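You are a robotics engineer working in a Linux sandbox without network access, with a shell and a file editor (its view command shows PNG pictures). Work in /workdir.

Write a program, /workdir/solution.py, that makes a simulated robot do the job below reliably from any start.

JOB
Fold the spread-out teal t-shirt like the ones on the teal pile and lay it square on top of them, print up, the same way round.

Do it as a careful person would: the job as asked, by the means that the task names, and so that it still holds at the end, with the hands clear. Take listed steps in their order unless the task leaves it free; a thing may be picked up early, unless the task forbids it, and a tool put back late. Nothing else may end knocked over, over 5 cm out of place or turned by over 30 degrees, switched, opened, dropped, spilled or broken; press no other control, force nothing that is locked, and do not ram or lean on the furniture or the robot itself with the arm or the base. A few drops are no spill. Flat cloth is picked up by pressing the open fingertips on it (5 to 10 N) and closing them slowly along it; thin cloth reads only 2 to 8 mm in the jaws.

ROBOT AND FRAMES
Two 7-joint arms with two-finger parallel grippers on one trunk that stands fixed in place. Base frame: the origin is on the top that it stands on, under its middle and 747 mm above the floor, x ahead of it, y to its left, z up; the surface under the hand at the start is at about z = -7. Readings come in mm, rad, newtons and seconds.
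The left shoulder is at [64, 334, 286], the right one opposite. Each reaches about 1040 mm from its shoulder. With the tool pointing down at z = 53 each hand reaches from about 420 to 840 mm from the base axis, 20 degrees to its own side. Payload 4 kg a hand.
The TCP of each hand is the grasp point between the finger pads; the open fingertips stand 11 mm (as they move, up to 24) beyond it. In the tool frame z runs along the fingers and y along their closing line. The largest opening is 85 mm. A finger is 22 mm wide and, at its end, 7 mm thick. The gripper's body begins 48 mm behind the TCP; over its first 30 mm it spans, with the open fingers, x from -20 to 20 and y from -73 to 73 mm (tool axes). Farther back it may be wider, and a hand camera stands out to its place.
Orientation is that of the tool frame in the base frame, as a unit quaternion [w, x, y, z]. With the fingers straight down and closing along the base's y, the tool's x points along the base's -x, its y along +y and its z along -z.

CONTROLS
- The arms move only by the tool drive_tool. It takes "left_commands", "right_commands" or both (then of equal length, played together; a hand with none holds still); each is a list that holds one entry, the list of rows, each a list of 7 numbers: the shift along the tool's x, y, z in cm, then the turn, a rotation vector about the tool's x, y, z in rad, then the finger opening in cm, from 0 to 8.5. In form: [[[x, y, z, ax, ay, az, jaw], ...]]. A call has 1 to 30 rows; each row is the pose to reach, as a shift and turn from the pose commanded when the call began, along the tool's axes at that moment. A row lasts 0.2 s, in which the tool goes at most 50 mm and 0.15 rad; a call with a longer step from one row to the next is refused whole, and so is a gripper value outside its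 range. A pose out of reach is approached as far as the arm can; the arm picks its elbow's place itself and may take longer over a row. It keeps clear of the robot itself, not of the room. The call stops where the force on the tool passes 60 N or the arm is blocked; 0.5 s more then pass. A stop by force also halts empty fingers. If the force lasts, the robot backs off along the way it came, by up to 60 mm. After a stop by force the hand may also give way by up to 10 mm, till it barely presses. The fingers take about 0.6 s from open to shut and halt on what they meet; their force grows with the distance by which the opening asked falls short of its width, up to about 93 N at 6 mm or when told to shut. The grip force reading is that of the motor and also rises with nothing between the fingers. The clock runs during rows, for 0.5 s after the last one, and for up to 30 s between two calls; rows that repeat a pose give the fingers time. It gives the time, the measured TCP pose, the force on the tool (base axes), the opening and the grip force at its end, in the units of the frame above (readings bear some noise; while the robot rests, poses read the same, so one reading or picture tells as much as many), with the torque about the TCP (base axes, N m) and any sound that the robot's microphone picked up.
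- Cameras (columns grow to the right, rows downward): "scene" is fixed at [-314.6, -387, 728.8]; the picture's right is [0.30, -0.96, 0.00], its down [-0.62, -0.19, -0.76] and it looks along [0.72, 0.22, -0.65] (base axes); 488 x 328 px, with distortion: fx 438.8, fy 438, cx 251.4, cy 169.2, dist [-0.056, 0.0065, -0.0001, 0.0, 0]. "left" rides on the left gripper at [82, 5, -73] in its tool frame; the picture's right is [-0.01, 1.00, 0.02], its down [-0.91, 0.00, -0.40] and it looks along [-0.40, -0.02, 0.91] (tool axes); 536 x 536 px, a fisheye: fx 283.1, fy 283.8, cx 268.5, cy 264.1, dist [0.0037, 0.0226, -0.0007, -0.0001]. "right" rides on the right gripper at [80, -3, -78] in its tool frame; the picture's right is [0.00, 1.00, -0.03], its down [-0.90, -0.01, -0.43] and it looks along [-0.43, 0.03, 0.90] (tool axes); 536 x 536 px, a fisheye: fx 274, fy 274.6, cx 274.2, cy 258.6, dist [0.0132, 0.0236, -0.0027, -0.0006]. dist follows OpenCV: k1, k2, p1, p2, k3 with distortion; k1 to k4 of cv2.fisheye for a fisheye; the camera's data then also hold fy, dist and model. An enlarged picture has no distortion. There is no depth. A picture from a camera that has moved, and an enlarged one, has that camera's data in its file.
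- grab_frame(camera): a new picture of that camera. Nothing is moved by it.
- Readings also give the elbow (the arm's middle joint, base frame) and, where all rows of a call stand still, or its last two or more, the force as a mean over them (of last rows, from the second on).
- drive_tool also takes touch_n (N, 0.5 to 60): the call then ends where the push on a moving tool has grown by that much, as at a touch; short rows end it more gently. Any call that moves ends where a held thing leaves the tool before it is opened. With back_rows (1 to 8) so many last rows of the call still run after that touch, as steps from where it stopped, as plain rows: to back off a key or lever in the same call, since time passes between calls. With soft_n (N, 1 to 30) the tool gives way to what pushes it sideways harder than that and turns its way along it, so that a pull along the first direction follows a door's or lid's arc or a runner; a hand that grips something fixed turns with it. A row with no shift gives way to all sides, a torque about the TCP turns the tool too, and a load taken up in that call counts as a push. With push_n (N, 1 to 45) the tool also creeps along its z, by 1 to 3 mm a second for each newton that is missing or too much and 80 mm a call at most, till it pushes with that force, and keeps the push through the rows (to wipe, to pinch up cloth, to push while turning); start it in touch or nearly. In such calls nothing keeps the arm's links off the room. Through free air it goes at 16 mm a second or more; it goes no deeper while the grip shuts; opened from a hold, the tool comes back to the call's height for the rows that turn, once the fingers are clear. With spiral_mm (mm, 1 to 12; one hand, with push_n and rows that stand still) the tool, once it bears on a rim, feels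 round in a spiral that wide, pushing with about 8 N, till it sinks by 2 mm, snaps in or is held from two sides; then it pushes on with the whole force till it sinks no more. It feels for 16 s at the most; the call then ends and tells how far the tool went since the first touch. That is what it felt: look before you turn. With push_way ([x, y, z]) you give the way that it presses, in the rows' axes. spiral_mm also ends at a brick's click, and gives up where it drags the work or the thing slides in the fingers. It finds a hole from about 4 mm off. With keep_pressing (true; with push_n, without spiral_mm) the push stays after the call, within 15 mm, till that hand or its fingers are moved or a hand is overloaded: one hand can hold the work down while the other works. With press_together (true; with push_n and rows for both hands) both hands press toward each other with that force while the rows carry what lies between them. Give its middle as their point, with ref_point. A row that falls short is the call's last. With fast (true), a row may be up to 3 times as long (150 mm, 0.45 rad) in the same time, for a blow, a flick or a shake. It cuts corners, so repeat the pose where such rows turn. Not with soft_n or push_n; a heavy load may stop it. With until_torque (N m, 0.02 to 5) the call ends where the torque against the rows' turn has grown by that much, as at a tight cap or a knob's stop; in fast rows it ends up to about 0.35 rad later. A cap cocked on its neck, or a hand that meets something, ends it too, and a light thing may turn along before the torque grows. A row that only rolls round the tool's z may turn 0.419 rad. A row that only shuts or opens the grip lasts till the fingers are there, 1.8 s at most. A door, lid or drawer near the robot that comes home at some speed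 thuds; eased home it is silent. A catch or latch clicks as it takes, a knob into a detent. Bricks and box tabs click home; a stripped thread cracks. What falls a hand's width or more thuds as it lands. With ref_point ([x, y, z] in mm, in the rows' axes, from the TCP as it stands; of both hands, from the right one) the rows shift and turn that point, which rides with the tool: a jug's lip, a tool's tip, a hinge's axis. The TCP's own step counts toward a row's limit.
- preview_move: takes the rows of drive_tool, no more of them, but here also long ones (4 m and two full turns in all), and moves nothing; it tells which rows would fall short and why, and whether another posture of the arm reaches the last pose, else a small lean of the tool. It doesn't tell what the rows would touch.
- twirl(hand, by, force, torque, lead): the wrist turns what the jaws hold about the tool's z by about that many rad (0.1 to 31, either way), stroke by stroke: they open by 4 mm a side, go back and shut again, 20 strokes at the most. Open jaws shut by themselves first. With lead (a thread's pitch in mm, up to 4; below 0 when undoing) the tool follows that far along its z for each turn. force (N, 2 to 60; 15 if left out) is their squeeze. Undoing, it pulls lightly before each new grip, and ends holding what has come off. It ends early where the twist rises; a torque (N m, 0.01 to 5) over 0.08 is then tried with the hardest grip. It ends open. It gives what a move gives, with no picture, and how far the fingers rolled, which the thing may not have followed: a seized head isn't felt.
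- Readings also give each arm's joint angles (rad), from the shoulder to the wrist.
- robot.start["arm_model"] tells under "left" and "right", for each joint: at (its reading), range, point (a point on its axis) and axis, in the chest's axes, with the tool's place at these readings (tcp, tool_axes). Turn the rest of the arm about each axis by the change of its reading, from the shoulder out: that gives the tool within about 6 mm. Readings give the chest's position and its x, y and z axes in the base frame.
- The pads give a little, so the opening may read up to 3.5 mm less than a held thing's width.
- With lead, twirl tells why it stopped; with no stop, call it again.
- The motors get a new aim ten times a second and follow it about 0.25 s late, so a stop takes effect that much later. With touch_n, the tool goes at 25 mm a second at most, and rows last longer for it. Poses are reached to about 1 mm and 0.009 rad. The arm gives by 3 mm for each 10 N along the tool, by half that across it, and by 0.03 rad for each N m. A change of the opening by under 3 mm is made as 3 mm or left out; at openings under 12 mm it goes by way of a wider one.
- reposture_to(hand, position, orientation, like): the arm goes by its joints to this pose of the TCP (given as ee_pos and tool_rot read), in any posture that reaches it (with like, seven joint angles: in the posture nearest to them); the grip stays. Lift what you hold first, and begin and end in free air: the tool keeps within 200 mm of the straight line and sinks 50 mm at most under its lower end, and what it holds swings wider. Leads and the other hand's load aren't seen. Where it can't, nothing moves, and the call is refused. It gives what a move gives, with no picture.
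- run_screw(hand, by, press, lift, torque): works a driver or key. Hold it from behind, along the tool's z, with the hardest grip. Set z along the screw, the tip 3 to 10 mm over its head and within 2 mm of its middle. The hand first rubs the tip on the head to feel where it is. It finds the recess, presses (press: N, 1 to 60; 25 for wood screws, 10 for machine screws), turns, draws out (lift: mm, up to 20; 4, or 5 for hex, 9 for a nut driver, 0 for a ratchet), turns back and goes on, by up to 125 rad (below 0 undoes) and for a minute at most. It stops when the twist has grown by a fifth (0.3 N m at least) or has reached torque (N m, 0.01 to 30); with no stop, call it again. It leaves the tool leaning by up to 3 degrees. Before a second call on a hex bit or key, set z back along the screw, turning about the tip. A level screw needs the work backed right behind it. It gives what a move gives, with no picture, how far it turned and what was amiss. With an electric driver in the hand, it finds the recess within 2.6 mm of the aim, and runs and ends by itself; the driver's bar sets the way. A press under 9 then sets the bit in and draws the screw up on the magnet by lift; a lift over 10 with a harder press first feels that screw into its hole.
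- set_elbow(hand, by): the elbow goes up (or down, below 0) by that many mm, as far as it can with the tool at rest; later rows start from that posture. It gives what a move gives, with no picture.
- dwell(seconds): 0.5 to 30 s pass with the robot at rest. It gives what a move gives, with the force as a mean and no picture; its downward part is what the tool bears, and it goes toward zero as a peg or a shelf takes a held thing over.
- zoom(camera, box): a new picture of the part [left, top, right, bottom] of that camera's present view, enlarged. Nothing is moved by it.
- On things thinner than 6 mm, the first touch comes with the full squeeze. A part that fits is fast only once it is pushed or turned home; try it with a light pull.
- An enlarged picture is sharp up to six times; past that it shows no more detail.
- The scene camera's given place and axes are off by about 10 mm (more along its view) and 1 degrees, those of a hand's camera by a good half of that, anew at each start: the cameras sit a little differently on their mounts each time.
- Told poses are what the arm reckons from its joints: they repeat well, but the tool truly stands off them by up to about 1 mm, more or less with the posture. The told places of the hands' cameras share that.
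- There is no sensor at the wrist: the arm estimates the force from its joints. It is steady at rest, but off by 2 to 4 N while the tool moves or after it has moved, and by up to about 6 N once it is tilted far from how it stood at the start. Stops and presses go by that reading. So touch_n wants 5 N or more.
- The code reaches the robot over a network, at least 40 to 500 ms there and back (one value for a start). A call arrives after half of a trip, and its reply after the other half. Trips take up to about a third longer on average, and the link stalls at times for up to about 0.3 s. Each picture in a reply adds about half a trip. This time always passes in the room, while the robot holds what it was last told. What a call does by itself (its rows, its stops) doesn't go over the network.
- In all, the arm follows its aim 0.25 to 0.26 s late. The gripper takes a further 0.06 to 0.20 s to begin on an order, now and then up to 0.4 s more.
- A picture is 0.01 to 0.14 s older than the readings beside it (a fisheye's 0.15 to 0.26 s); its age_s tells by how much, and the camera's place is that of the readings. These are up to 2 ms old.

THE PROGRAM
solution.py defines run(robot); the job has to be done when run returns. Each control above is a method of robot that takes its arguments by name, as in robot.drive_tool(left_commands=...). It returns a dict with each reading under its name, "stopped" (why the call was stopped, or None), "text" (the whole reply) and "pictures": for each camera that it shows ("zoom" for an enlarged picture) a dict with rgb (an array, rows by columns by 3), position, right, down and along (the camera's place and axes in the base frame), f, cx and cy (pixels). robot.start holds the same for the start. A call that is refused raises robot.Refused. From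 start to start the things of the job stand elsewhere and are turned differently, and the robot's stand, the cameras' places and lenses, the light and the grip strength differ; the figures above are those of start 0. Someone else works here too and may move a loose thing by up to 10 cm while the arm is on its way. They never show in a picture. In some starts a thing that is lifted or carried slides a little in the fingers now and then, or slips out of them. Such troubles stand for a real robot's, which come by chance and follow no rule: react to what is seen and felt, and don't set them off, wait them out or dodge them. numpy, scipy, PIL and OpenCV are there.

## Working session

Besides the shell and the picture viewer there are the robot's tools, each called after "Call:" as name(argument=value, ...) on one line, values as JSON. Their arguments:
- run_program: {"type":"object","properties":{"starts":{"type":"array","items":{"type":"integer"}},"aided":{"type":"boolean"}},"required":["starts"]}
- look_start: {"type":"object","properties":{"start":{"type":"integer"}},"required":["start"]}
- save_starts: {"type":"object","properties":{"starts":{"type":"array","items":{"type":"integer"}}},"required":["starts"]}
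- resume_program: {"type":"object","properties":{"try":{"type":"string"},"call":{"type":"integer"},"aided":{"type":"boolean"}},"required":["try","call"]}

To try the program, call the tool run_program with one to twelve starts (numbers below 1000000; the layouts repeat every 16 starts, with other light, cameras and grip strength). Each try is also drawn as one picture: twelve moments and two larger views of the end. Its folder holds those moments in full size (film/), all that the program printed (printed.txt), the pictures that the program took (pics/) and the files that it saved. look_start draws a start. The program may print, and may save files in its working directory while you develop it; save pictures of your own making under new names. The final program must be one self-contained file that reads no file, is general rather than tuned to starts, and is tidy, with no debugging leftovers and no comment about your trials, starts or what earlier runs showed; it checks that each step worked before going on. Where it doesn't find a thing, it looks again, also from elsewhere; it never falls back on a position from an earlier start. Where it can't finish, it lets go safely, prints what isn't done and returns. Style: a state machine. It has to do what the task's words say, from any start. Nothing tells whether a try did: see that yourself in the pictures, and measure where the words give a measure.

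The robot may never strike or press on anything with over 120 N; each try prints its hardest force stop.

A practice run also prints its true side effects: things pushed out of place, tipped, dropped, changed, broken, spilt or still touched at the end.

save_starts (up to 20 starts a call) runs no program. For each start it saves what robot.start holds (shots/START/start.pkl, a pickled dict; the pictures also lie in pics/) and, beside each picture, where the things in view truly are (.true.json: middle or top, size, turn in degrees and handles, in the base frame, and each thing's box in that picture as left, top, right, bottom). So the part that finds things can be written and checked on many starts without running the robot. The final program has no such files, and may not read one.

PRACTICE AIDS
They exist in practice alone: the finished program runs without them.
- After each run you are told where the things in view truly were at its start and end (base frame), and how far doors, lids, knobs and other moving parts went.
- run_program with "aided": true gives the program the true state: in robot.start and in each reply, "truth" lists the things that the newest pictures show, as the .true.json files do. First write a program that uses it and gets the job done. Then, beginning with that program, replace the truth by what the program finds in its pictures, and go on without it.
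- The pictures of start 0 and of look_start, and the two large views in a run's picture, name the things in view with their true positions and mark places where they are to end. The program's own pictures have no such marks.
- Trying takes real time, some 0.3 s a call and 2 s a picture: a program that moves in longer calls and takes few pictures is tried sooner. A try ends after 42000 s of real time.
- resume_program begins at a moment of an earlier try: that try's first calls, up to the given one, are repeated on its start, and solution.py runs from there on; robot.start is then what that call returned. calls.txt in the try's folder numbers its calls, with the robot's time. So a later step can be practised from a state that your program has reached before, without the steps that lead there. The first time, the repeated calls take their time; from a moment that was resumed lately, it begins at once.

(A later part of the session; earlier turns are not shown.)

```bash
cd /workdir && cat src/e_job.py
```

```text
# ---------------------------------------------------------------- the job

class State(Enum):
    SEARCH = auto()
    CALIBRATE = auto()
    MEASURE_PILE = auto()
    INSPECT = auto()
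    FOLD_SIDE = auto()
    LIFT = auto()
    LAY = auto()
    SMOOTH = auto()
    VERIFY = auto()
    RECOVER = auto()
    GIVE_UP = auto()
    DONE = auto()


class Job:
    def __init__(self, robot):
        self.robot, self.arms = robot, Arms(robot)
        self.planner = self.arms.planner
        self.troubles = (Trouble, robot.Refused, ValueError)
        self.camera_error = np.zeros(6)
        self.cloth_z = 0.0              # height of flat cloth, as seen
        self.table = None               # height of the fingertips on the table, as felt
        self.scale = None               # of the shirt, against SHIRT
        self.view = None                # the latest view from above
        self.shirt_at = self.pile_at = self.shirt = self.pile = None
        self.shirt_confirmed = False    # whether a second look found the shirt unmoved
        self.places = np.zeros((0, 2))
        self.folds = {1: 0, -1: 0}
        self.open_sides, self.first_side = [1, -1], 0
        self.pleats = []                # the jaws' openings on a pinch of one layer
        self.path = None
        self.regripped = self.on_pile = False
        self.setbacks = []

    def run(self):
        steps = {State.SEARCH: self.search, State.CALIBRATE: self.calibrate,
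                 State.MEASURE_PILE: self.measure_pile, State.INSPECT: self.inspect,
                 State.FOLD_SIDE: self.fold_side, State.LIFT: self.lift, State.LAY: self.lay,
                 State.SMOOTH: self.smooth, State.VERIFY: self.verify,
                 State.RECOVER: self.recover, State.GIVE_UP: self.give_up}
        state = State.SEARCH
        while state is not State.DONE:
            try:
                state = steps[state]()
            except self.troubles as trouble:
                print(f"{state.name}: {trouble}")
                self.setbacks.append(str(trouble))
                stuck = self.setbacks.count(str(trouble)) >= MAX_REPEATS or len(self.setbacks) >= MAX_SETBACKS
                state = State.GIVE_UP if stuck else State.RECOVER

    def next_look(self):
        """The state that finds out the first thing that is not known."""
        if self.shirt_at is None or self.pile_at is None:
            return State.SEARCH
        if self.scale is None:
            return State.CALIBRATE
        return State.MEASURE_PILE if self.pile is None else State.INSPECT

    # Looking

    def picture(self, camera):
        return self.robot.grab_frame(camera=camera)["pictures"][camera]

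    def snap(self, middle, plane):
        return TopView(self.picture("right"), self.camera_error, middle, plane)

    def look(self, spot, height, rolls=np.linspace(-2.1, 2.1, 7), offset=(0, 0)):
        """Hold the right hand's camera over a spot, with the left hand drawn back, and take a picture."""
        left_base, right_base = self.planner.bases
        # From close by, it is the camera rather than the fingers that should be above the spot.
        back = 10 + 0.4 * (LOOK_HEIGHT - height)
        pairs = []
        for roll, swing, left_roll in product(rolls, np.linspace(-1.2, 1.2, 7), (-1.8, 0.0, 1.8)):
            heading = bearing(spot + offset - right_base) + roll
            pairs.append([hand_pose(left_base + 215 * unit(swing), LOOK_HEIGHT, swing + left_roll),
                          hand_pose(spot + offset - back * unit(heading), self.cloth_z + height, heading)])
        pairs = np.array(pairs)
        effort = norm((pairs - self.arms.poses)[..., :4] * [1, 1, 0, 150]).sum(1)
        best = (self.planner.strain(pairs, ROUTE_GAP).sum(1) + 0.01 * effort).argmin()
        self.arms.travel(self.planner.relax([pairs[best]], WORK_GAPS[1])[0][0])
        self.arms.settle()
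        self.view = self.snap(spot, self.cloth_z + (4 if any(self.folds.values()) else 0))
        return self.view

    def survey_pile(self):
        """Find the pile's height from two views of its print, and its outline from straight above."""
        aside = 130 * unit(bearing(self.shirt_at - self.pile_at))
        views = [self.look(self.pile_at, PILE_LOOK_HEIGHT, offset=offset) for offset in (aside, (0, 0))]
        flames = [view.flame_near(self.pile_at) for view in views]
        if not all(flames):
            raise Trouble("no print shows on the pile")
        flame = crossing(views, [found.origin for found in flames])
        patches = TopView(views[1].picture, self.camera_error, flame, flame[2] - 10, 250.0).patches()
        patches = [patch for patch in patches if patch.whole and norm(patch.middle - flame[:2]) < 90]
        if not patches or not 8 < flame[2] - self.cloth_z < 150:
            raise Trouble("the two views of the pile don't agree")
        return measure_pile(patches[0], Frame(flame[:2], flames[1].heading), flame[2])

    def fence_in(self, places):
        """Add places to those that the arms may work at."""
        self.places = np.vstack([self.places, places])
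        self.planner.work_around(self.places)

    # Handling

    def approach(self, sketches, opening, steady):
        """Go above the start of the easiest path that the arms can follow, and return that path."""
        for path in self.planner.plans(sketches, steady):
            self.arms.travel(path[0], jaws=opening)
            self.arms.raise_elbows(60)
            if self.arms.can_follow(path[1:]):
                return path
        raise Trouble("the arms can't reach this fold")

    def take_hold(self, path):
        """Pinch the cloth at the start of the path."""
        self.arms.follow([drawn_back(path[1], 22 if self.table is None else 13)], speed=170)
        if not self.arms.press(PRESS_N + min(len(self.setbacks), 2)):
            raise Trouble("the fingers did not find the table")
        if self.table is None:
            path[:, :, 2] += self.note_table()
        view = self.snap(self.arms.poses[1, :2], self.cloth_z + 3)
        if view.differs_from(self.shirt.patch) and not self.shirt_confirmed:
            raise Trouble("the shirt has moved")
        self.arms.shut()
        if not self.arms.holding().all():
            raise Trouble("the cloth was not caught")

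    def note_table(self):
        """Tie the heights that were seen to the table that is felt; returns their change."""
        self.table = (self.arms.measured()[:, 2] - 10 * np.sin(norm(self.arms.poses[:, 4:]))).mean() - 2
        change = self.table + 2 - self.cloth_z
        self.cloth_z += change
        self.pile.top += change
        self.camera_error[:3] += change * self.view.axes[:, 2]
        return change

    def carry(self, waypoints, speed):
        self.arms.follow(waypoints, speed)
        if not self.arms.holding().all():
            raise Trouble("the cloth slipped out of the fingers")

    def put_down(self):
        """Lower whatever is held onto what is below it, let go and lift the hands clear."""
        poses, floor = self.arms.poses.copy(), self.cloth_z
        if self.arms.holding().any():
            self.on_pile = self.pile is not None and norm(poses[:, :2].mean(0) - self.pile_at) < 130
            floor = self.pile.top if self.on_pile else floor
            poses[:, 2] = np.minimum(poses[:, 2], floor + 40)
            with suppress(*self.troubles):
                self.arms.follow([poses], speed=80)
        if poses[:, 2].min() < floor + HOVER or not self.arms.jaws.all():
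            self.arms.let_go(drawn_back(self.arms.poses, HOVER))

    # States

    def search(self):
        """Find the shirt and the pile by their prints, looking wherever a camera shows teal."""
        pictures = {camera: self.picture(camera) for camera in ("scene", *HANDS)}
        hints = {camera: TopView(picture, np.zeros(6), (300, 0), 0.0, 800.0, 4.0).patches()
                 for camera, picture in pictures.items()}
        near = sorted(hints["left"] + hints["right"], key=lambda patch: -patch.area)
        near = [patch for patch in near if patch.area > 4000 and patch.middle[0] < FARTHEST]
        self.planner.work_around(np.vstack([self.places, self.planner.bases, 0.8 * self.arms.poses[:, :2]]
                                           + [patch.outline for patch in near]))
        spots = [patch.middle for patch in near + hints["scene"] if patch.middle[0] < FARTHEST]
        spots += [np.array([FARTHEST / 2, y]) for y in (-150, -450, 150, 450)]
        visited = []
        while self.shirt_at is None or self.pile_at is None:
            if not spots:
                raise Trouble("the shirt was not found" if self.shirt_at is None else "the pile was not found")
            spot = spots.pop(0)
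            known = [place for place in (self.shirt_at, self.pile_at) if place is not None]
            if any(norm(spot - p) < 25 for p in visited) or any(norm(spot - p) < 230 for p in known):
                continue
            visited.append(spot)
            with suppress(*self.troubles):
                for patch in self.look(spot, LOOK_HEIGHT).garments():
                    if patch.is_long and norm(patch.middle - spot) < 150:
                        self.shirt_at = patch.middle
                    elif patch.whole and not patch.is_long:
                        self.pile_at = patch.middle
                    else:
                        spots.insert(0, patch.middle)
        return self.next_look()

    def calibrate(self):
        """Learn how the right hand's camera sits, from views of the flat shirt from opposite sides."""
        middle, self.shirt_at = self.shirt_at, None
        outward = bearing(middle - self.planner.bases[1])
        roll = np.copysign(1.3, self.arms.poses[1, 3] - outward)
        sightings = []
        for turn, shift, lower in ((roll, 30, 0), (roll, -130, 0), (-roll, -50, 30)):
            view = self.look(middle, LOOK_HEIGHT - lower, [turn], shift * unit(outward))
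            sightings.append((view, view.shirt()))
        error, height, scale, misfit = calibrate(sightings, self.cloth_z)
        if misfit > 4 + len(self.setbacks):
            raise Trouble("the views of the shirt don't agree")
        self.camera_error, self.cloth_z, self.scale, self.shirt_at = error, height, scale, middle
        self.places = sightings[-1][1].outline
        return self.next_look()

    def measure_pile(self):
        try:
            self.pile = self.survey_pile()
        finally:
            self.pile_at = None if self.pile is None else self.pile.frame.origin
        self.fence_in(self.pile.surroundings)
        return self.next_look()

    def inspect(self):
        """Look at the shirt and decide what it needs next."""
        spot, self.shirt_at = self.shirt_at, None
        for higher in (0, 30, 60):
            patch = self.look(spot, LOOK_HEIGHT + higher).shirt()
            if patch.whole and norm(patch.middle - spot) < 110:
                break
            spot = patch.middle
        self.arms.untwist()
        self.shirt_confirmed = self.shirt is not None and norm(patch.middle - self.shirt.patch.middle) < 5
        self.shirt, self.shirt_at = Shirt(patch, self.scale), patch.middle
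        self.fence_in(self.shirt.frame.to_base(SHIRT * self.scale * [1, 0.8]))
        self.open_sides = [side for side in (1, -1)
                           if self.shirt.reach(side).max() > self.pile.size[1] / 2 + MAX_STICK_OUT]
        if self.shirt.collar - self.shirt.hem < 0.8 * SHIRT_LENGTH * self.scale[0]:
            raise Trouble("the shirt lies crumpled")
        if any(self.folds[side] >= MAX_FOLDS for side in self.open_sides):
            raise Trouble("a side won't stay folded")
        return State.FOLD_SIDE if self.open_sides else State.LIFT

    def fold_side(self):
        """Fold one side, sleeve and all, under the body."""
        shirt, frame = self.shirt, self.shirt.frame
        side, drag = self.open_sides[0], SECOND_FOLD_DRAG
        along = np.array([shirt.hem + 25, shirt.collar - 48])
        across = self.pile.size[1] / 2 - SECOND_FOLD_INSETS
        if len(self.open_sides) == 2:
            # The first fold can be drawn taut, and takes the shirt away from the nearer arm's base.
            base = min(self.planner.bases, key=lambda base: norm(base - self.shirt_at))
            away = unit(bearing(self.shirt_at - base)) @ frame.axes[1]
            side = self.first_side = 1 if away > 0 else -1
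            drag = FIRST_FOLD_DRAG + abs(away) * np.clip(335 - norm(base - self.shirt_at), 0, 60)
            across = self.pile.size[1] / 2 - FIRST_FOLD_INSETS
            self.fence_in(frame.to_base(SHIRT * self.scale * [1, 0.5] + [0, side * drag]))
        across = np.minimum(across, np.interp(along, shirt.stations, shirt.reach(side)) - SIDE_JAWS / 2)
        flap = SHIRT[:, 1].max() * self.scale[1] - across[1] - 3
        pinches = np.c_[along, side * across]
        path = self.approach([side_fold_path(frame, side, pinches[::order], flap, drag, self.cloth_z - 2, turns)
                              for order, *turns in product((1, -1), (0, np.pi), (0, np.pi))], SIDE_JAWS, 15.0)
        self.take_hold(path)
        self.folds[side] += 1
        self.pleats += list(self.arms.read("gripper_width"))
        # Even after a slip the rest of the path is the tidiest way down; the next look tells how it went.
        for part, speed in ((path[2:4], 140), (path[4:-1], 120)):
            with suppress(Trouble):
                self.arms.follow(part, speed)
        self.arms.let_go(path[-1])
        return State.INSPECT

    def lift(self):
        """Lift the strip by its middle, so that it hangs in half, and bring it over the pile."""
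        shirt, pile = self.shirt, self.pile
        left, right = shirt.reach(1), shirt.reach(-1)
        slope, offset = np.polyfit(shirt.stations, (left - right) / 2, 1)
        middle = (shirt.hem + shirt.collar) / 2 + 3
        strip = Frame(shirt.frame.to_base([middle, offset + slope * middle]), shirt.frame.heading + slope)
        spread = max(np.interp(middle, shirt.stations, left + right) / 2 - STACK_INSET, 48)
        length = shirt.collar - middle - STACK_JAWS / 2
        # The side that was folded first has its sleeve outermost, and spreads a little more.
        target = Frame(pile.frame.to_base([pile.size[0] / 2 + 4 - length, -2 * self.first_side]), pile.frame.heading)
        self.path = self.approach([stacking_path(strip, spread, length + 4, self.table, target, pile.top + 5,
                                                 self.planner.bases, turns)
                                   for turns in product((0, np.pi), repeat=2)], STACK_JAWS, 40.0)
        self.take_hold(self.path)
        layers = self.arms.read("gripper_width").min() / np.percentile(self.pleats, 30)
        if layers < TWO_LAYERS and not self.regripped:
            self.regripped = True
            self.arms.follow([self.arms.poses] * 2, jaws=STACK_JAWS)
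            raise Trouble("only the top layer was caught")
        self.carry(self.path[2:OVER_PILE + 1], 140)
        return State.LAY

    def lay(self):
        """See that the pile is where it was, or follow it, and lay the shirt on it."""
        pile, path = self.pile, self.path[OVER_PILE:]
        for station in (OVER_PILE, OVER_PILE - 1, OVER_PILE - 2):
            if station < OVER_PILE:
                self.carry([self.path[station]], 140)
            view = self.snap(self.pile_at, pile.top)
            flame = view.flame_near(self.pile_at)
            if flame:
                break
        else:
            self.pile = self.pile_at = None
            raise Trouble("the pile is out of sight")
        if norm(pile.frame.to_local(flame.origin) - pile.flame.origin) > 12:
            frame = pile.frame_with(flame, view.shows_candle(flame))
            moved = carried_along(path, pile.frame, frame)
            pile.frame, self.pile_at = frame, frame.origin
            self.fence_in(pile.surroundings)
            path = next(filter(self.arms.can_follow, self.planner.plans([moved], 40.0)), None)
            if path is None:
                raise Trouble("the pile has moved out of reach")
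        self.carry(path[:-1], 100)
        self.on_pile = True
        self.arms.let_go(path[-1])
        return State.SMOOTH

    def smooth(self):
        """See that the print lies on top, and pat the shirt flat."""
        if not self.look(self.pile_at, PILE_LOOK_HEIGHT).flame_near(self.pile_at):
            raise Trouble("no print shows on the pile")
        path = self.approach([patting_path(self.pile.frame, self.pile.top + PAT_HEIGHT, self.arms.poses[0], turn)
                              for turn in (0, np.pi)], RELEASE_JAWS, 0.0)
        self.arms.follow(path[1:], speed=80)
        return State.VERIFY

    def verify(self):
        """Measure the pile again: it should be higher, and otherwise the same."""
        old, new = self.pile, self.survey_pile()
        overhang = abs(old.frame.to_local(new.frame.to_base(new.outline))).max(0) - old.size / 2
        faults = {"the shirt is not on the pile": new.top - old.top < 8,
                  "the shirt is not square on the pile": abs(wrap(new.frame.heading - old.frame.heading)) > 0.2,
                  "the shirt overhangs the pile": overhang[0] > MAX_MISMATCH,
                  "cloth sticks out at a side": overhang[1] > MAX_STICK_OUT,
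                  "the collar is not in the middle": norm(new.flame.origin - old.flame.origin) > MAX_MISMATCH}
        found = [fault for fault, is_there in faults.items() if is_there]
        print("Not done: " + "; ".join(found) if found else "The shirt lies folded on the pile.")
        return State.DONE

    def recover(self):
        self.put_down()
        return State.VERIFY if self.on_pile else self.next_look()

    def give_up(self):
        with suppress(*self.troubles):
            self.put_down()
        left = "shown to lie neatly" if self.on_pile else "folded and laid" if self.open_sides else "laid"
        print(f"Not done: the shirt is not {left} on the pile ({self.setbacks[-1]}).")
        return State.DONE


def run(robot):
    Job(robot).run()
```

```bash
cd /workdir && cat src/c_plan.py src/d_motion.py
```

```text
# ---------------------------------------------------------------- reach planning

class ArmModel:
    """One arm, elbow up, as a chain of balls."""

    # Centres in the tool frame and radii: fingers, knuckles, cameras, body and wrist.
    HAND = np.array([(0, 0, 0, 18), (0, 36, -52, 26), (0, -36, -52, 26), (88, 0, -85, 22),
                     (52, 22, -155, 26), (52, -22, -155, 26), (0, 0, -105, 40),
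                     (0, 0, -155, 47), (0, 0, -205, 52), (0, 0, -260, 66), (0, 0, -310, 72)], float)
    FOREARM = np.linspace(0.17, 0.83, 5)
    UPPER_ARM = np.linspace(0.87, 0.0, 8)
    COLUMN = np.linspace(0.8, 0.1, 5)
    RADII = np.r_[HAND[:, 3], 60, [50] * 4, 68, [58] * 8, [60] * 5]

    def __init__(self, description, chest):
        joints = np.array(description["point"]) + chest
        self.shoulder = np.r_[joints[0, :2], joints[1, 2]]
        self.upper = norm(joints[3] - joints[1])
        self.fore = norm(joints[5] - joints[3])
        self.wrist_to_tcp = norm(np.array(description["tcp"]) + chest - joints[5])
        self.sense = np.sign(description["axis"][0][2])
        bent = description["range"][3][1]
        self.nearest = np.sqrt(self.upper ** 2 + self.fore ** 2 + 2 * self.upper * self.fore * np.cos(bent))

    def skeleton(self, poses):
        """TCP, tool axes, wrist and elbow for each pose."""
        tcp, axes = tool_frames(poses)
        wrist = tcp - self.wrist_to_tcp * axes[:, :, 2]
        span = norm(wrist - self.shoulder)[:, None]
        out = (wrist - self.shoulder) / span
        span = np.clip(span, self.upper - self.fore + 1, self.upper + self.fore - 1)
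        along = (self.upper ** 2 - self.fore ** 2 + span ** 2) / (2 * span)
        rise = UP - out * out[:, 2:]
        elbow = self.shoulder + along * out + np.sqrt(self.upper ** 2 - along ** 2) * rise / norm(rise)[:, None]
        return tcp, axes, wrist, elbow

    def azimuth(self, poses):
        return bearing(self.skeleton(poses)[2] - self.shoulder)

    def joints(self, pose):
        """The joint angles of the elbow-up posture."""
        _, axes, wrist, elbow = (part[0] for part in self.skeleton(pose))
        angles, frame = [], np.eye(3)
        for link in (elbow - self.shoulder, wrist - elbow, axes[:, 2]):
            link = frame.T @ link
            turn, bend = bearing(link), np.arctan2(norm(link[:2]), link[2])
            straight = 0.0 if angles else self.azimuth(pose)[0]
            if abs(wrap(turn - straight)) > np.pi / 2:
                turn, bend = wrap(turn + np.pi), -bend
            frame = frame @ Rotation.from_euler("ZY", [turn, bend]).as_matrix()
            angles += [turn, bend]
        angles = np.array(angles + [bearing(-frame.T @ axes[:, 0])])
        angles[::2] *= self.sense * np.array([1, -1, -1, -1])
        return angles

    def balls_and_strain(self, poses, gap):
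        """Ball centres, and by how much (roughly in mm) each pose passes the arm's limits."""
        tcp, axes, wrist, elbow = self.skeleton(poses)
        balls = np.concatenate([
            tcp[:, None] + self.HAND[:, :3] @ axes.transpose(0, 2, 1),
            wrist[:, None] + self.FOREARM[:, None] * (elbow - wrist)[:, None],
            elbow[:, None],
            self.shoulder + self.UPPER_ARM[:, None] * (elbow - self.shoulder)[:, None],
            np.broadcast_to(self.shoulder * np.c_[np.ones((5, 2)), self.COLUMN], (len(tcp), 5, 3))], axis=1)
        span = norm(wrist - self.shoulder)
        roll = poses[:, 3] - bearing(wrist - self.shoulder)
        bend = np.arccos(np.clip(((wrist - elbow) * axes[:, :, 2]).sum(1) / norm(wrist - elbow), -1, 1))
        own = clearance(balls[:, :9], self.RADII[:9], balls[:, -13:], self.RADII[-13:])
        return balls, excess(np.c_[self.nearest + 7 + gap - span, span - self.upper - self.fore + 3,
                                   100 * (abs(roll) - 2.8), 200 * (bend - 1.95), gap - own])


def clearance(balls, radii, others, other_radii):
    """The smallest gap between two sets of balls."""
    squares = (balls ** 2).sum(2)[:, :, None] + (others ** 2).sum(2)[:, None] - 2 * balls @ others.transpose(0, 2, 1)
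    return (np.sqrt(excess(squares)) - radii[:, None] - other_radii).min(axis=(1, 2))


def beyond(fence, balls, radii):
    """How far each ball reaches out of a convex fence."""
    return (balls[..., :2] @ fence[:, :2].T + fence[:, 2]).max(2) + radii


class Planner:
    """Leans and routes the hands so that both arms reach their poses and stay clear of things."""

    # The camera mast between the arms: centres and radii.
    MAST = np.array([(0, 0, 35, 48), (20, 0, 110, 36), (-60, 0, 115, 45)]
                    + [(25 - 0.23 * z, 0, z, 36) for z in range(170, 800, 60)], float)

    def __init__(self, start):
        chest = np.array(start["chest position"])
        self.arms = [ArmModel(start["arm_model"][hand], chest) for hand in HANDS]
        self.bases = np.array([arm.shoulder[:2] for arm in self.arms])
        self.low_fence = self.high_fence = None

    def work_around(self, points):
        """Keep the arms near these points: down low, off other things, and up high, off the room."""
        bases = np.vstack([self.bases + 45 * unit(angle) for angle in np.arange(8) * np.pi / 4])
        self.low_fence = ConvexHull(points).equations
        self.high_fence = ConvexHull(np.vstack([points, bases, bases - [200, 0]])).equations

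    def unwound(self, pairs):
        """A path with whole turns taken off its headings, so that it begins within the wrists' range."""
        pairs = np.array(pairs, float)
        for k, arm in enumerate(self.arms):
            roll = pairs[0, k, 3] - arm.azimuth(pairs[0, k])[0]
            pairs[:, k, 3] += wrap(roll) - roll
        return pairs

    def strain(self, pairs, gap):
        """For pairs of poses (n, 2, 6): the amounts by which they break each limit."""
        parts, chains = [], []
        for arm, poses in zip(self.arms, pairs.transpose(1, 0, 2)):
            balls, own = arm.balls_and_strain(poses, gap)
            outer, radii = balls[:, :17], arm.RADII[:17]
            undersides = outer[..., 2] - radii
            astray = np.minimum(beyond(self.low_fence, outer, radii) - LOW_MARGIN, TALL_THINGS - undersides)
            parts += [own, gap - clearance(outer, radii, self.MAST[None, :, :3], self.MAST[:, 3]),
                      beyond(self.high_fence, outer, radii).max(1) - HIGH_MARGIN, astray.max(1),
                      poses[:, 2] + 15 - undersides[:, 1:].min(1)]
            chains.append(balls)
        parts.append(gap - clearance(chains[0], ArmModel.RADII, chains[1], ArmModel.RADII))
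        return excess(np.column_stack(parts))

    def relax(self, pairs, gap, steady=0.0, tilts=(0.0, 0.0)):
        """Adjust the leans along a path; returns the path and its cost.

        A path of several poses pinches at its second one. There both fingertips
        of a hand stay level, and steady weighs any change of that lean later on.
        The search begins with the hands taking on the given tilts along the way.
        """
        pairs = self.unwound(pairs)
        count = len(pairs)
        wanted = pairs[:, :, 4:].ravel()
        each = np.eye(count)
        rules = [np.eye(4 * count) * 10, np.kron(np.diff(each, axis=0), np.eye(4)) * 12]
        if count > 1:
            rules += [np.kron(each[1], np.diag([0, 600, 0, 600])),
                      np.kron(each[2:-1] - each[1], np.diag([steady, 0, steady, 0]))]
        rules = np.vstack(rules)
        probes = np.zeros((5, 1, 2, 6))
        probes[1:, 0, :, 4:] = 0.01 * np.eye(4).reshape(4, 2, 2)
        change = np.kron(np.clip(np.linspace(-0.4, 2.4, count), 0, 1), [0, tilts[0], 0, tilts[1]])
        best = pairs.copy(), np.inf
        for damping in np.geomspace(300, 30000, 16):
            pairs[:, :, 4:] = (wanted + change).reshape(count, 2, 2)
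            strain = self.strain((pairs + probes).reshape(-1, 2, 6), gap).reshape(5, count, -1)
            cost = np.sqrt(((strain[0] ** 2).sum() + ((rules @ change) ** 2).sum()) / count) + strain[0].max()
            if cost < best[1]:
                best = pairs.copy(), cost
            if cost < 0.1:
                break
            slopes = (strain[1:] - strain[0]).transpose(1, 0, 2) / 0.01
            hessian = rules.T @ rules
            gradient = hessian @ change + np.einsum("nij,nj->ni", slopes, strain[0]).ravel()
            for i, slope in enumerate(slopes):
                hessian[4 * i:4 * i + 4, 4 * i:4 * i + 4] += slope @ slope.T
            change -= np.clip(np.linalg.solve(hessian + damping * np.eye(4 * count), gradient), -0.15, 0.15)
        return best

    def plans(self, sketches, steady):
        """Leaned paths that the arms may be able to follow, the easiest first."""
        def plan(sketch, tilts, level):
            return *self.relax(sketch, WORK_GAPS[level], steady, tilts), sketch, tilts, level

        queue = []
        for tilts, sketch in product(product((0.0, 0.5, -0.5), repeat=2), sketches):
            entry = plan(sketch, tilts, 0)
            if all(abs(entry[0] - other[0]).max() > 0.2 or entry[1] < other[1] - 3 for other in queue):
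                queue.append(entry)
        for _ in range(MAX_PLANS):
            queue = sorted((entry for entry in queue if entry[1] < 45), key=lambda entry: entry[1])
            if not queue:
                return
            path, _, sketch, tilts, level = queue.pop(0)
            yield path
            if level + 1 < len(WORK_GAPS):
                queue.append(plan(sketch, tilts, level + 1))

    def to_polar(self, pairs):
        """Poses with the distance and the direction from each hand's own base in place of x and y."""
        out = pairs[..., :2] - self.bases
        return np.concatenate([norm(out)[..., None], bearing(out)[..., None], pairs[..., 2:]], axis=-1)

    def from_polar(self, pairs):
        out = pairs[..., :1] * np.stack([np.cos(pairs[..., 1]), np.sin(pairs[..., 1])], axis=-1)
        return np.concatenate([self.bases + out, pairs[..., 2:]], axis=-1)

    def route(self, start, goal):
        """Waypoints through free air, by two corners at which each hand may draw back toward its base."""
        ends = self.to_polar(np.array([start, goal]))
        homes = ends * [0, 0, 0, 1, 0, 0] + [[220, -0.3, 330, -0.3, 0, 0], [220, 0.3, 330, 0.3, 0, 0]]
        homes[..., 3] -= ends[..., 1]
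        shares = np.array(list(product((0.15, 0.55, 1.0), repeat=4))).reshape(-1, 2, 2, 1)
        corners = np.concatenate([[np.linspace(*ends, 4)[1:3]], ends + shares * (homes - ends)])
        blend = excess(1 - abs(np.linspace(0, 3, 19)[:, None] - np.arange(4)))
        floor = np.minimum(ends[..., 2].min(0), 130)
        dice = np.random.default_rng(0)
        for scale in np.geomspace(1.5, 0.3, 10):
            paths = self.from_polar(np.einsum("sk,kij->sij", blend[:, ::3], ends)
                                    + np.einsum("sk,nkij->nsij", blend[:, 1:3], corners))
            strain = self.strain(paths.reshape(-1, 2, 6), ROUTE_GAP).reshape(len(paths), len(blend), -1)
            strain = excess(strain - strain[:, [0, -1]].max(1, keepdims=True) * blend[:, ::3].sum(1)[:, None])
            effort = ((np.diff(paths, axis=1) * [1, 1, 1, 200, 600, 600]) ** 2).sum(axis=(1, 2, 3))
            costs = (strain ** 2).sum(axis=(1, 2)) + (excess(floor - paths[..., 2]) ** 2).sum(axis=(1, 2))
            best = (costs + 0.002 * effort).argmin()
            if costs[best] < 20:
                break
            nudges = dice.normal(size=(60, 2, 2, 6)) * (dice.random((60, 2, 2, 6)) < 0.25)
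            nudges[0] = 0
            corners = corners[best] + scale * nudges * [40, 0.12, 40, 0.3, 0.1, 0.1]
        if strain[best].max() > ROUTE_GAP:
            raise Trouble("there is no clear way for the arms")
        return paths[best, 1:]


def side_fold_path(frame, side, pinches, flap, drag, table, turns):
    """Pinch a side's fold line, lift it inward till the flap hangs, and lay it back down."""
    outward = side * frame.axes[1]
    # Each station: shift outward, height and lean outward.
    profile = [(0, HOVER, 0), (0, 0, 0), (-0.3 * flap, 0.55 * flap, 0), (-0.92 * flap, flap, 0),
               (-0.45 * flap, 0.5 * flap, 0.1), (-14, 24, 0.2), (drag, 13, 0.2), (drag + 10, HOVER, 0.1)]
    return np.array([[hand_pose(place + shift * outward, table + z, frame.heading + turn, lean * outward)
                      for place, turn in zip(frame.to_base(pinches), turns)] for shift, z, lean in profile])


OVER_PILE = 9           # the station of a stacking path at which the laying begins


def stacking_path(strip, spread, hang, table, pile, pile_top, bases, turns):
    """Pinch across the strip, lift it, and lay it on the pile from the collar's end back.

    The origins of strip and pile are the middle of the fold, before and after.
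    While the strip hangs, the hands turn its edges inward, so that they don't unroll.
    """
    high = pile_top + hang + 25
    over = pile.to_base([hang + 4, 0])
    # Each station: place, height, share of the way to the pile, and share of the inward turn.
    stations = [(strip.origin, z, 0, tuck) for z, tuck in
                ((table + HOVER, 0), (table, 0), (table + hang / 2, 0.6), (high - 15, 1))]
    for share in np.linspace(0, 1, 7)[1:-1]:
        place = strip.origin + share * (over - strip.origin)
        for base in bases:
            place[0] = max(place[0], base[0] + np.sqrt(excess(200 ** 2 - (place[1] - base[1]) ** 2)))
        stations.append((place, high, share, 1))
    stations.append((over, high, 1, 1))
    for s, z, tuck in ((hang - 2, hang - 6, 1), (122, 126, 0.9), (92, 100, 0.8), (58, 72, 0.5),
                       (25, 45, 0.2), (2, 32, 0), (0, 20, 0), (15, HOVER - 10, 0)):
        stations.append((pile.to_base([s, 0]), pile_top + z, 1, tuck))
    path = []
    for place, z, share, tuck in stations:
        heading = strip.heading + share * wrap(pile.heading - strip.heading) - np.pi / 2
        path.append([hand_pose(place + (spread - 4 * tuck) * outward, z, heading + turn, (0.1 + 0.15 * tuck) * outward)
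                     for outward, turn in zip((-unit(heading), unit(heading)), turns)])


def patting_path(pile, height, parked, turn):
    """Pat a pile's middle and its fold twice over with the right hand, while the left one stays parked."""
    profile = [(spot, z) for spot in 2 * PAT_SPOTS for z in (40, 0, 40)]
    profile[0], profile[-1] = (PAT_SPOTS[0], HOVER), (PAT_SPOTS[-1], HOVER)
    return np.array([[parked, hand_pose(pile.to_base(spot), height + z, pile.heading - np.pi / 2 + turn)]
                     for spot, z in profile])


# ---------------------------------------------------------------- moving

class Arms:
    """Drives both hands together and keeps track of what they were told."""

    def __init__(self, robot):
        self.robot, self.reply = robot, robot.start
        self.planner = Planner(robot.start)
        self.jaws = np.minimum(self.read("gripper_width"), OPEN)
        self.poses = self.measured()

    def read(self, name):
        return np.array([self.reply[f"{hand}_{name}"] for hand in HANDS], float)

    def measured(self):
        """The measured poses, their headings counted the way the wrists are wound."""
        poses = np.array([pose_of(*told) for told in zip(self.read("ee_pos"), self.read("tool_rot"))])
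        for arm, pose, joints in zip(self.planner.arms, poses, self.read("joint angles")):
            wound = arm.azimuth(pose)[0] + arm.sense * (joints[6] + joints[4] * np.cos(joints[5]))
            pose[3] = wound + wrap(pose[3] - wound)
        return poses

    def rows(self, steps, jaws):
        """The arguments of drive_tool for a list of pose pairs."""
        commands = {}
        for k, hand in enumerate(HANDS):
            (origin,), (basis,) = tool_frames(self.poses[k])
            tcp, axes = tool_frames(steps[:, k])
            turns = Rotation.from_matrix(basis.T @ axes).as_rotvec()
            opening = np.full(len(steps), jaws[k] / 10)
            commands[f"{hand}_commands"] = [np.c_[(tcp - origin) @ basis / 10, turns, opening].tolist()]
        return commands

    def spaced(self, waypoints, shift, turn):
        """Even steps from the present poses through the waypoints."""
        steps = [self.poses]
        for goal in np.array(waypoints, float):
            last = steps[-1]
            goal[:, 3] = last[:, 3] + wrap(goal[:, 3] - last[:, 3])
            travel = norm(tool_frames(goal)[0] - tool_frames(last)[0]).max() / shift
            swing = (abs(goal - last)[:, 3] + norm((goal - last)[:, 4:])).max() / turn
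            steps += list(np.linspace(last, goal, int(max(travel, swing)) + 2)[1:])
        return np.array(steps[1:])

    def follow(self, waypoints, speed=230.0, jaws=None):
        """Go through the waypoints; raises Trouble where the arms stop short."""
        jaws = self.jaws if jaws is None else np.broadcast_to(np.array(jaws, float), 2)
        steps = self.spaced(waypoints, speed * ROW_TIME, 0.145)
        for first in range(0, len(steps), MAX_ROWS):
            part = steps[first:first + MAX_ROWS]
            self.reply = self.robot.drive_tool(**self.rows(part, jaws))
            self.poses, self.jaws = part[-1], jaws
            measured = self.measured()
            short = "out of reach" in self.reply["text"]
            if self.reply["stopped"] or short or norm((measured - self.poses)[:, :3]).max() > 8:
                self.poses = measured
                if self.reply["stopped"] or norm((measured - part[-1])[:, :3]).max() > 12:
                    raise Trouble(self.reply["stopped"] or "a pose was out of reach")

    def can_follow(self, waypoints):
        steps = self.spaced(waypoints, 1000.0, 1.0)
        return "short by" not in self.robot.preview_move(**self.rows(steps, self.jaws))["text"]

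    def settle(self):
        self.reply = self.robot.dwell(seconds=0.5)

    def travel(self, goal, jaws=None):
        """Go to a pair of poses through free air, with the elbows up at the end."""
        goal = self.planner.unwound([goal])[0]
        for _ in range(2):
            route = self.planner.route(self.poses, goal)
            try:
                self.follow(route, jaws=jaws)
                break
            except Trouble:
                self.raise_elbows(5)
        else:
            for k in np.flatnonzero(norm((goal - self.poses) * [1, 1, 1, 100, 300, 300]) > 15):
                self.reposture(k, drawn_back(goal, 30)[k])
            self.follow([goal], jaws=jaws)
        self.raise_elbows(90)

    def reposture(self, k, pose):
        """Have the robot find its own way to one hand's pose, in the elbow-up posture."""
        (tcp,), (axes,) = tool_frames(pose)
        turn = np.roll(Rotation.from_matrix(axes).as_quat(), 1)
        self.reply = self.robot.reposture_to(hand=HANDS[k], position=tcp.tolist(), orientation=turn.tolist(),
                                             like=self.planner.arms[k].joints(pose).tolist())
        self.poses = self.measured()

    def untwist(self):
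        """Turn back each upper arm that has wound round against its shoulder while it stood upright."""
        for k in np.flatnonzero(abs(self.read("joint angles")[:, 2]) > 1.3):
            with suppress(self.robot.Refused):
                self.reposture(k, self.poses[k])

    def raise_elbows(self, allowed_swing):
        """Bring back up each elbow that has swung to a side."""
        for k, (hand, arm) in enumerate(zip(HANDS, self.planner.arms)):
            if norm(arm.skeleton(self.poses[k])[3][0] - self.read("elbow")[k]) > allowed_swing:
                with suppress(self.robot.Refused):
                    self.reply = self.robot.set_elbow(hand=hand, by=150.0)

    def press(self, force):
        """Let the fingertips creep down until they bear on the cloth; returns whether they do."""
        along = tool_frames(self.poses)[1][:, :, 2]
        idle = -(self.read("wrist_force") * along).sum(1)
        push = float(force + np.clip(idle.mean() - 1, -2, 3))
        for _ in range(4):
            self.reply = self.robot.drive_tool(**self.rows(np.array([self.poses] * 7), self.jaws), push_n=push)
            borne = -(self.read("wrist_force") * along).sum(1) - idle
            self.poses = self.poses.copy()
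            self.poses[:, :3] = self.measured()[:, :3] + 0.3 * excess(borne)[:, None] * along
            if (borne + idle).min() > push - 2.2:
                return True
        return False

    def shut(self):
        self.follow([self.poses, self.poses], jaws=0.0)

    def holding(self):
        return (self.jaws == 0) & (self.read("gripper_width") > EMPTY_JAWS)

    def let_go(self, clear):
        """Open a little, draw the fingers out of the cloth and go on to the clear poses."""
        self.follow([self.poses, self.poses, drawn_back(self.poses, 22), clear], speed=160,
                    jaws=np.maximum(self.jaws, RELEASE_JAWS))
```

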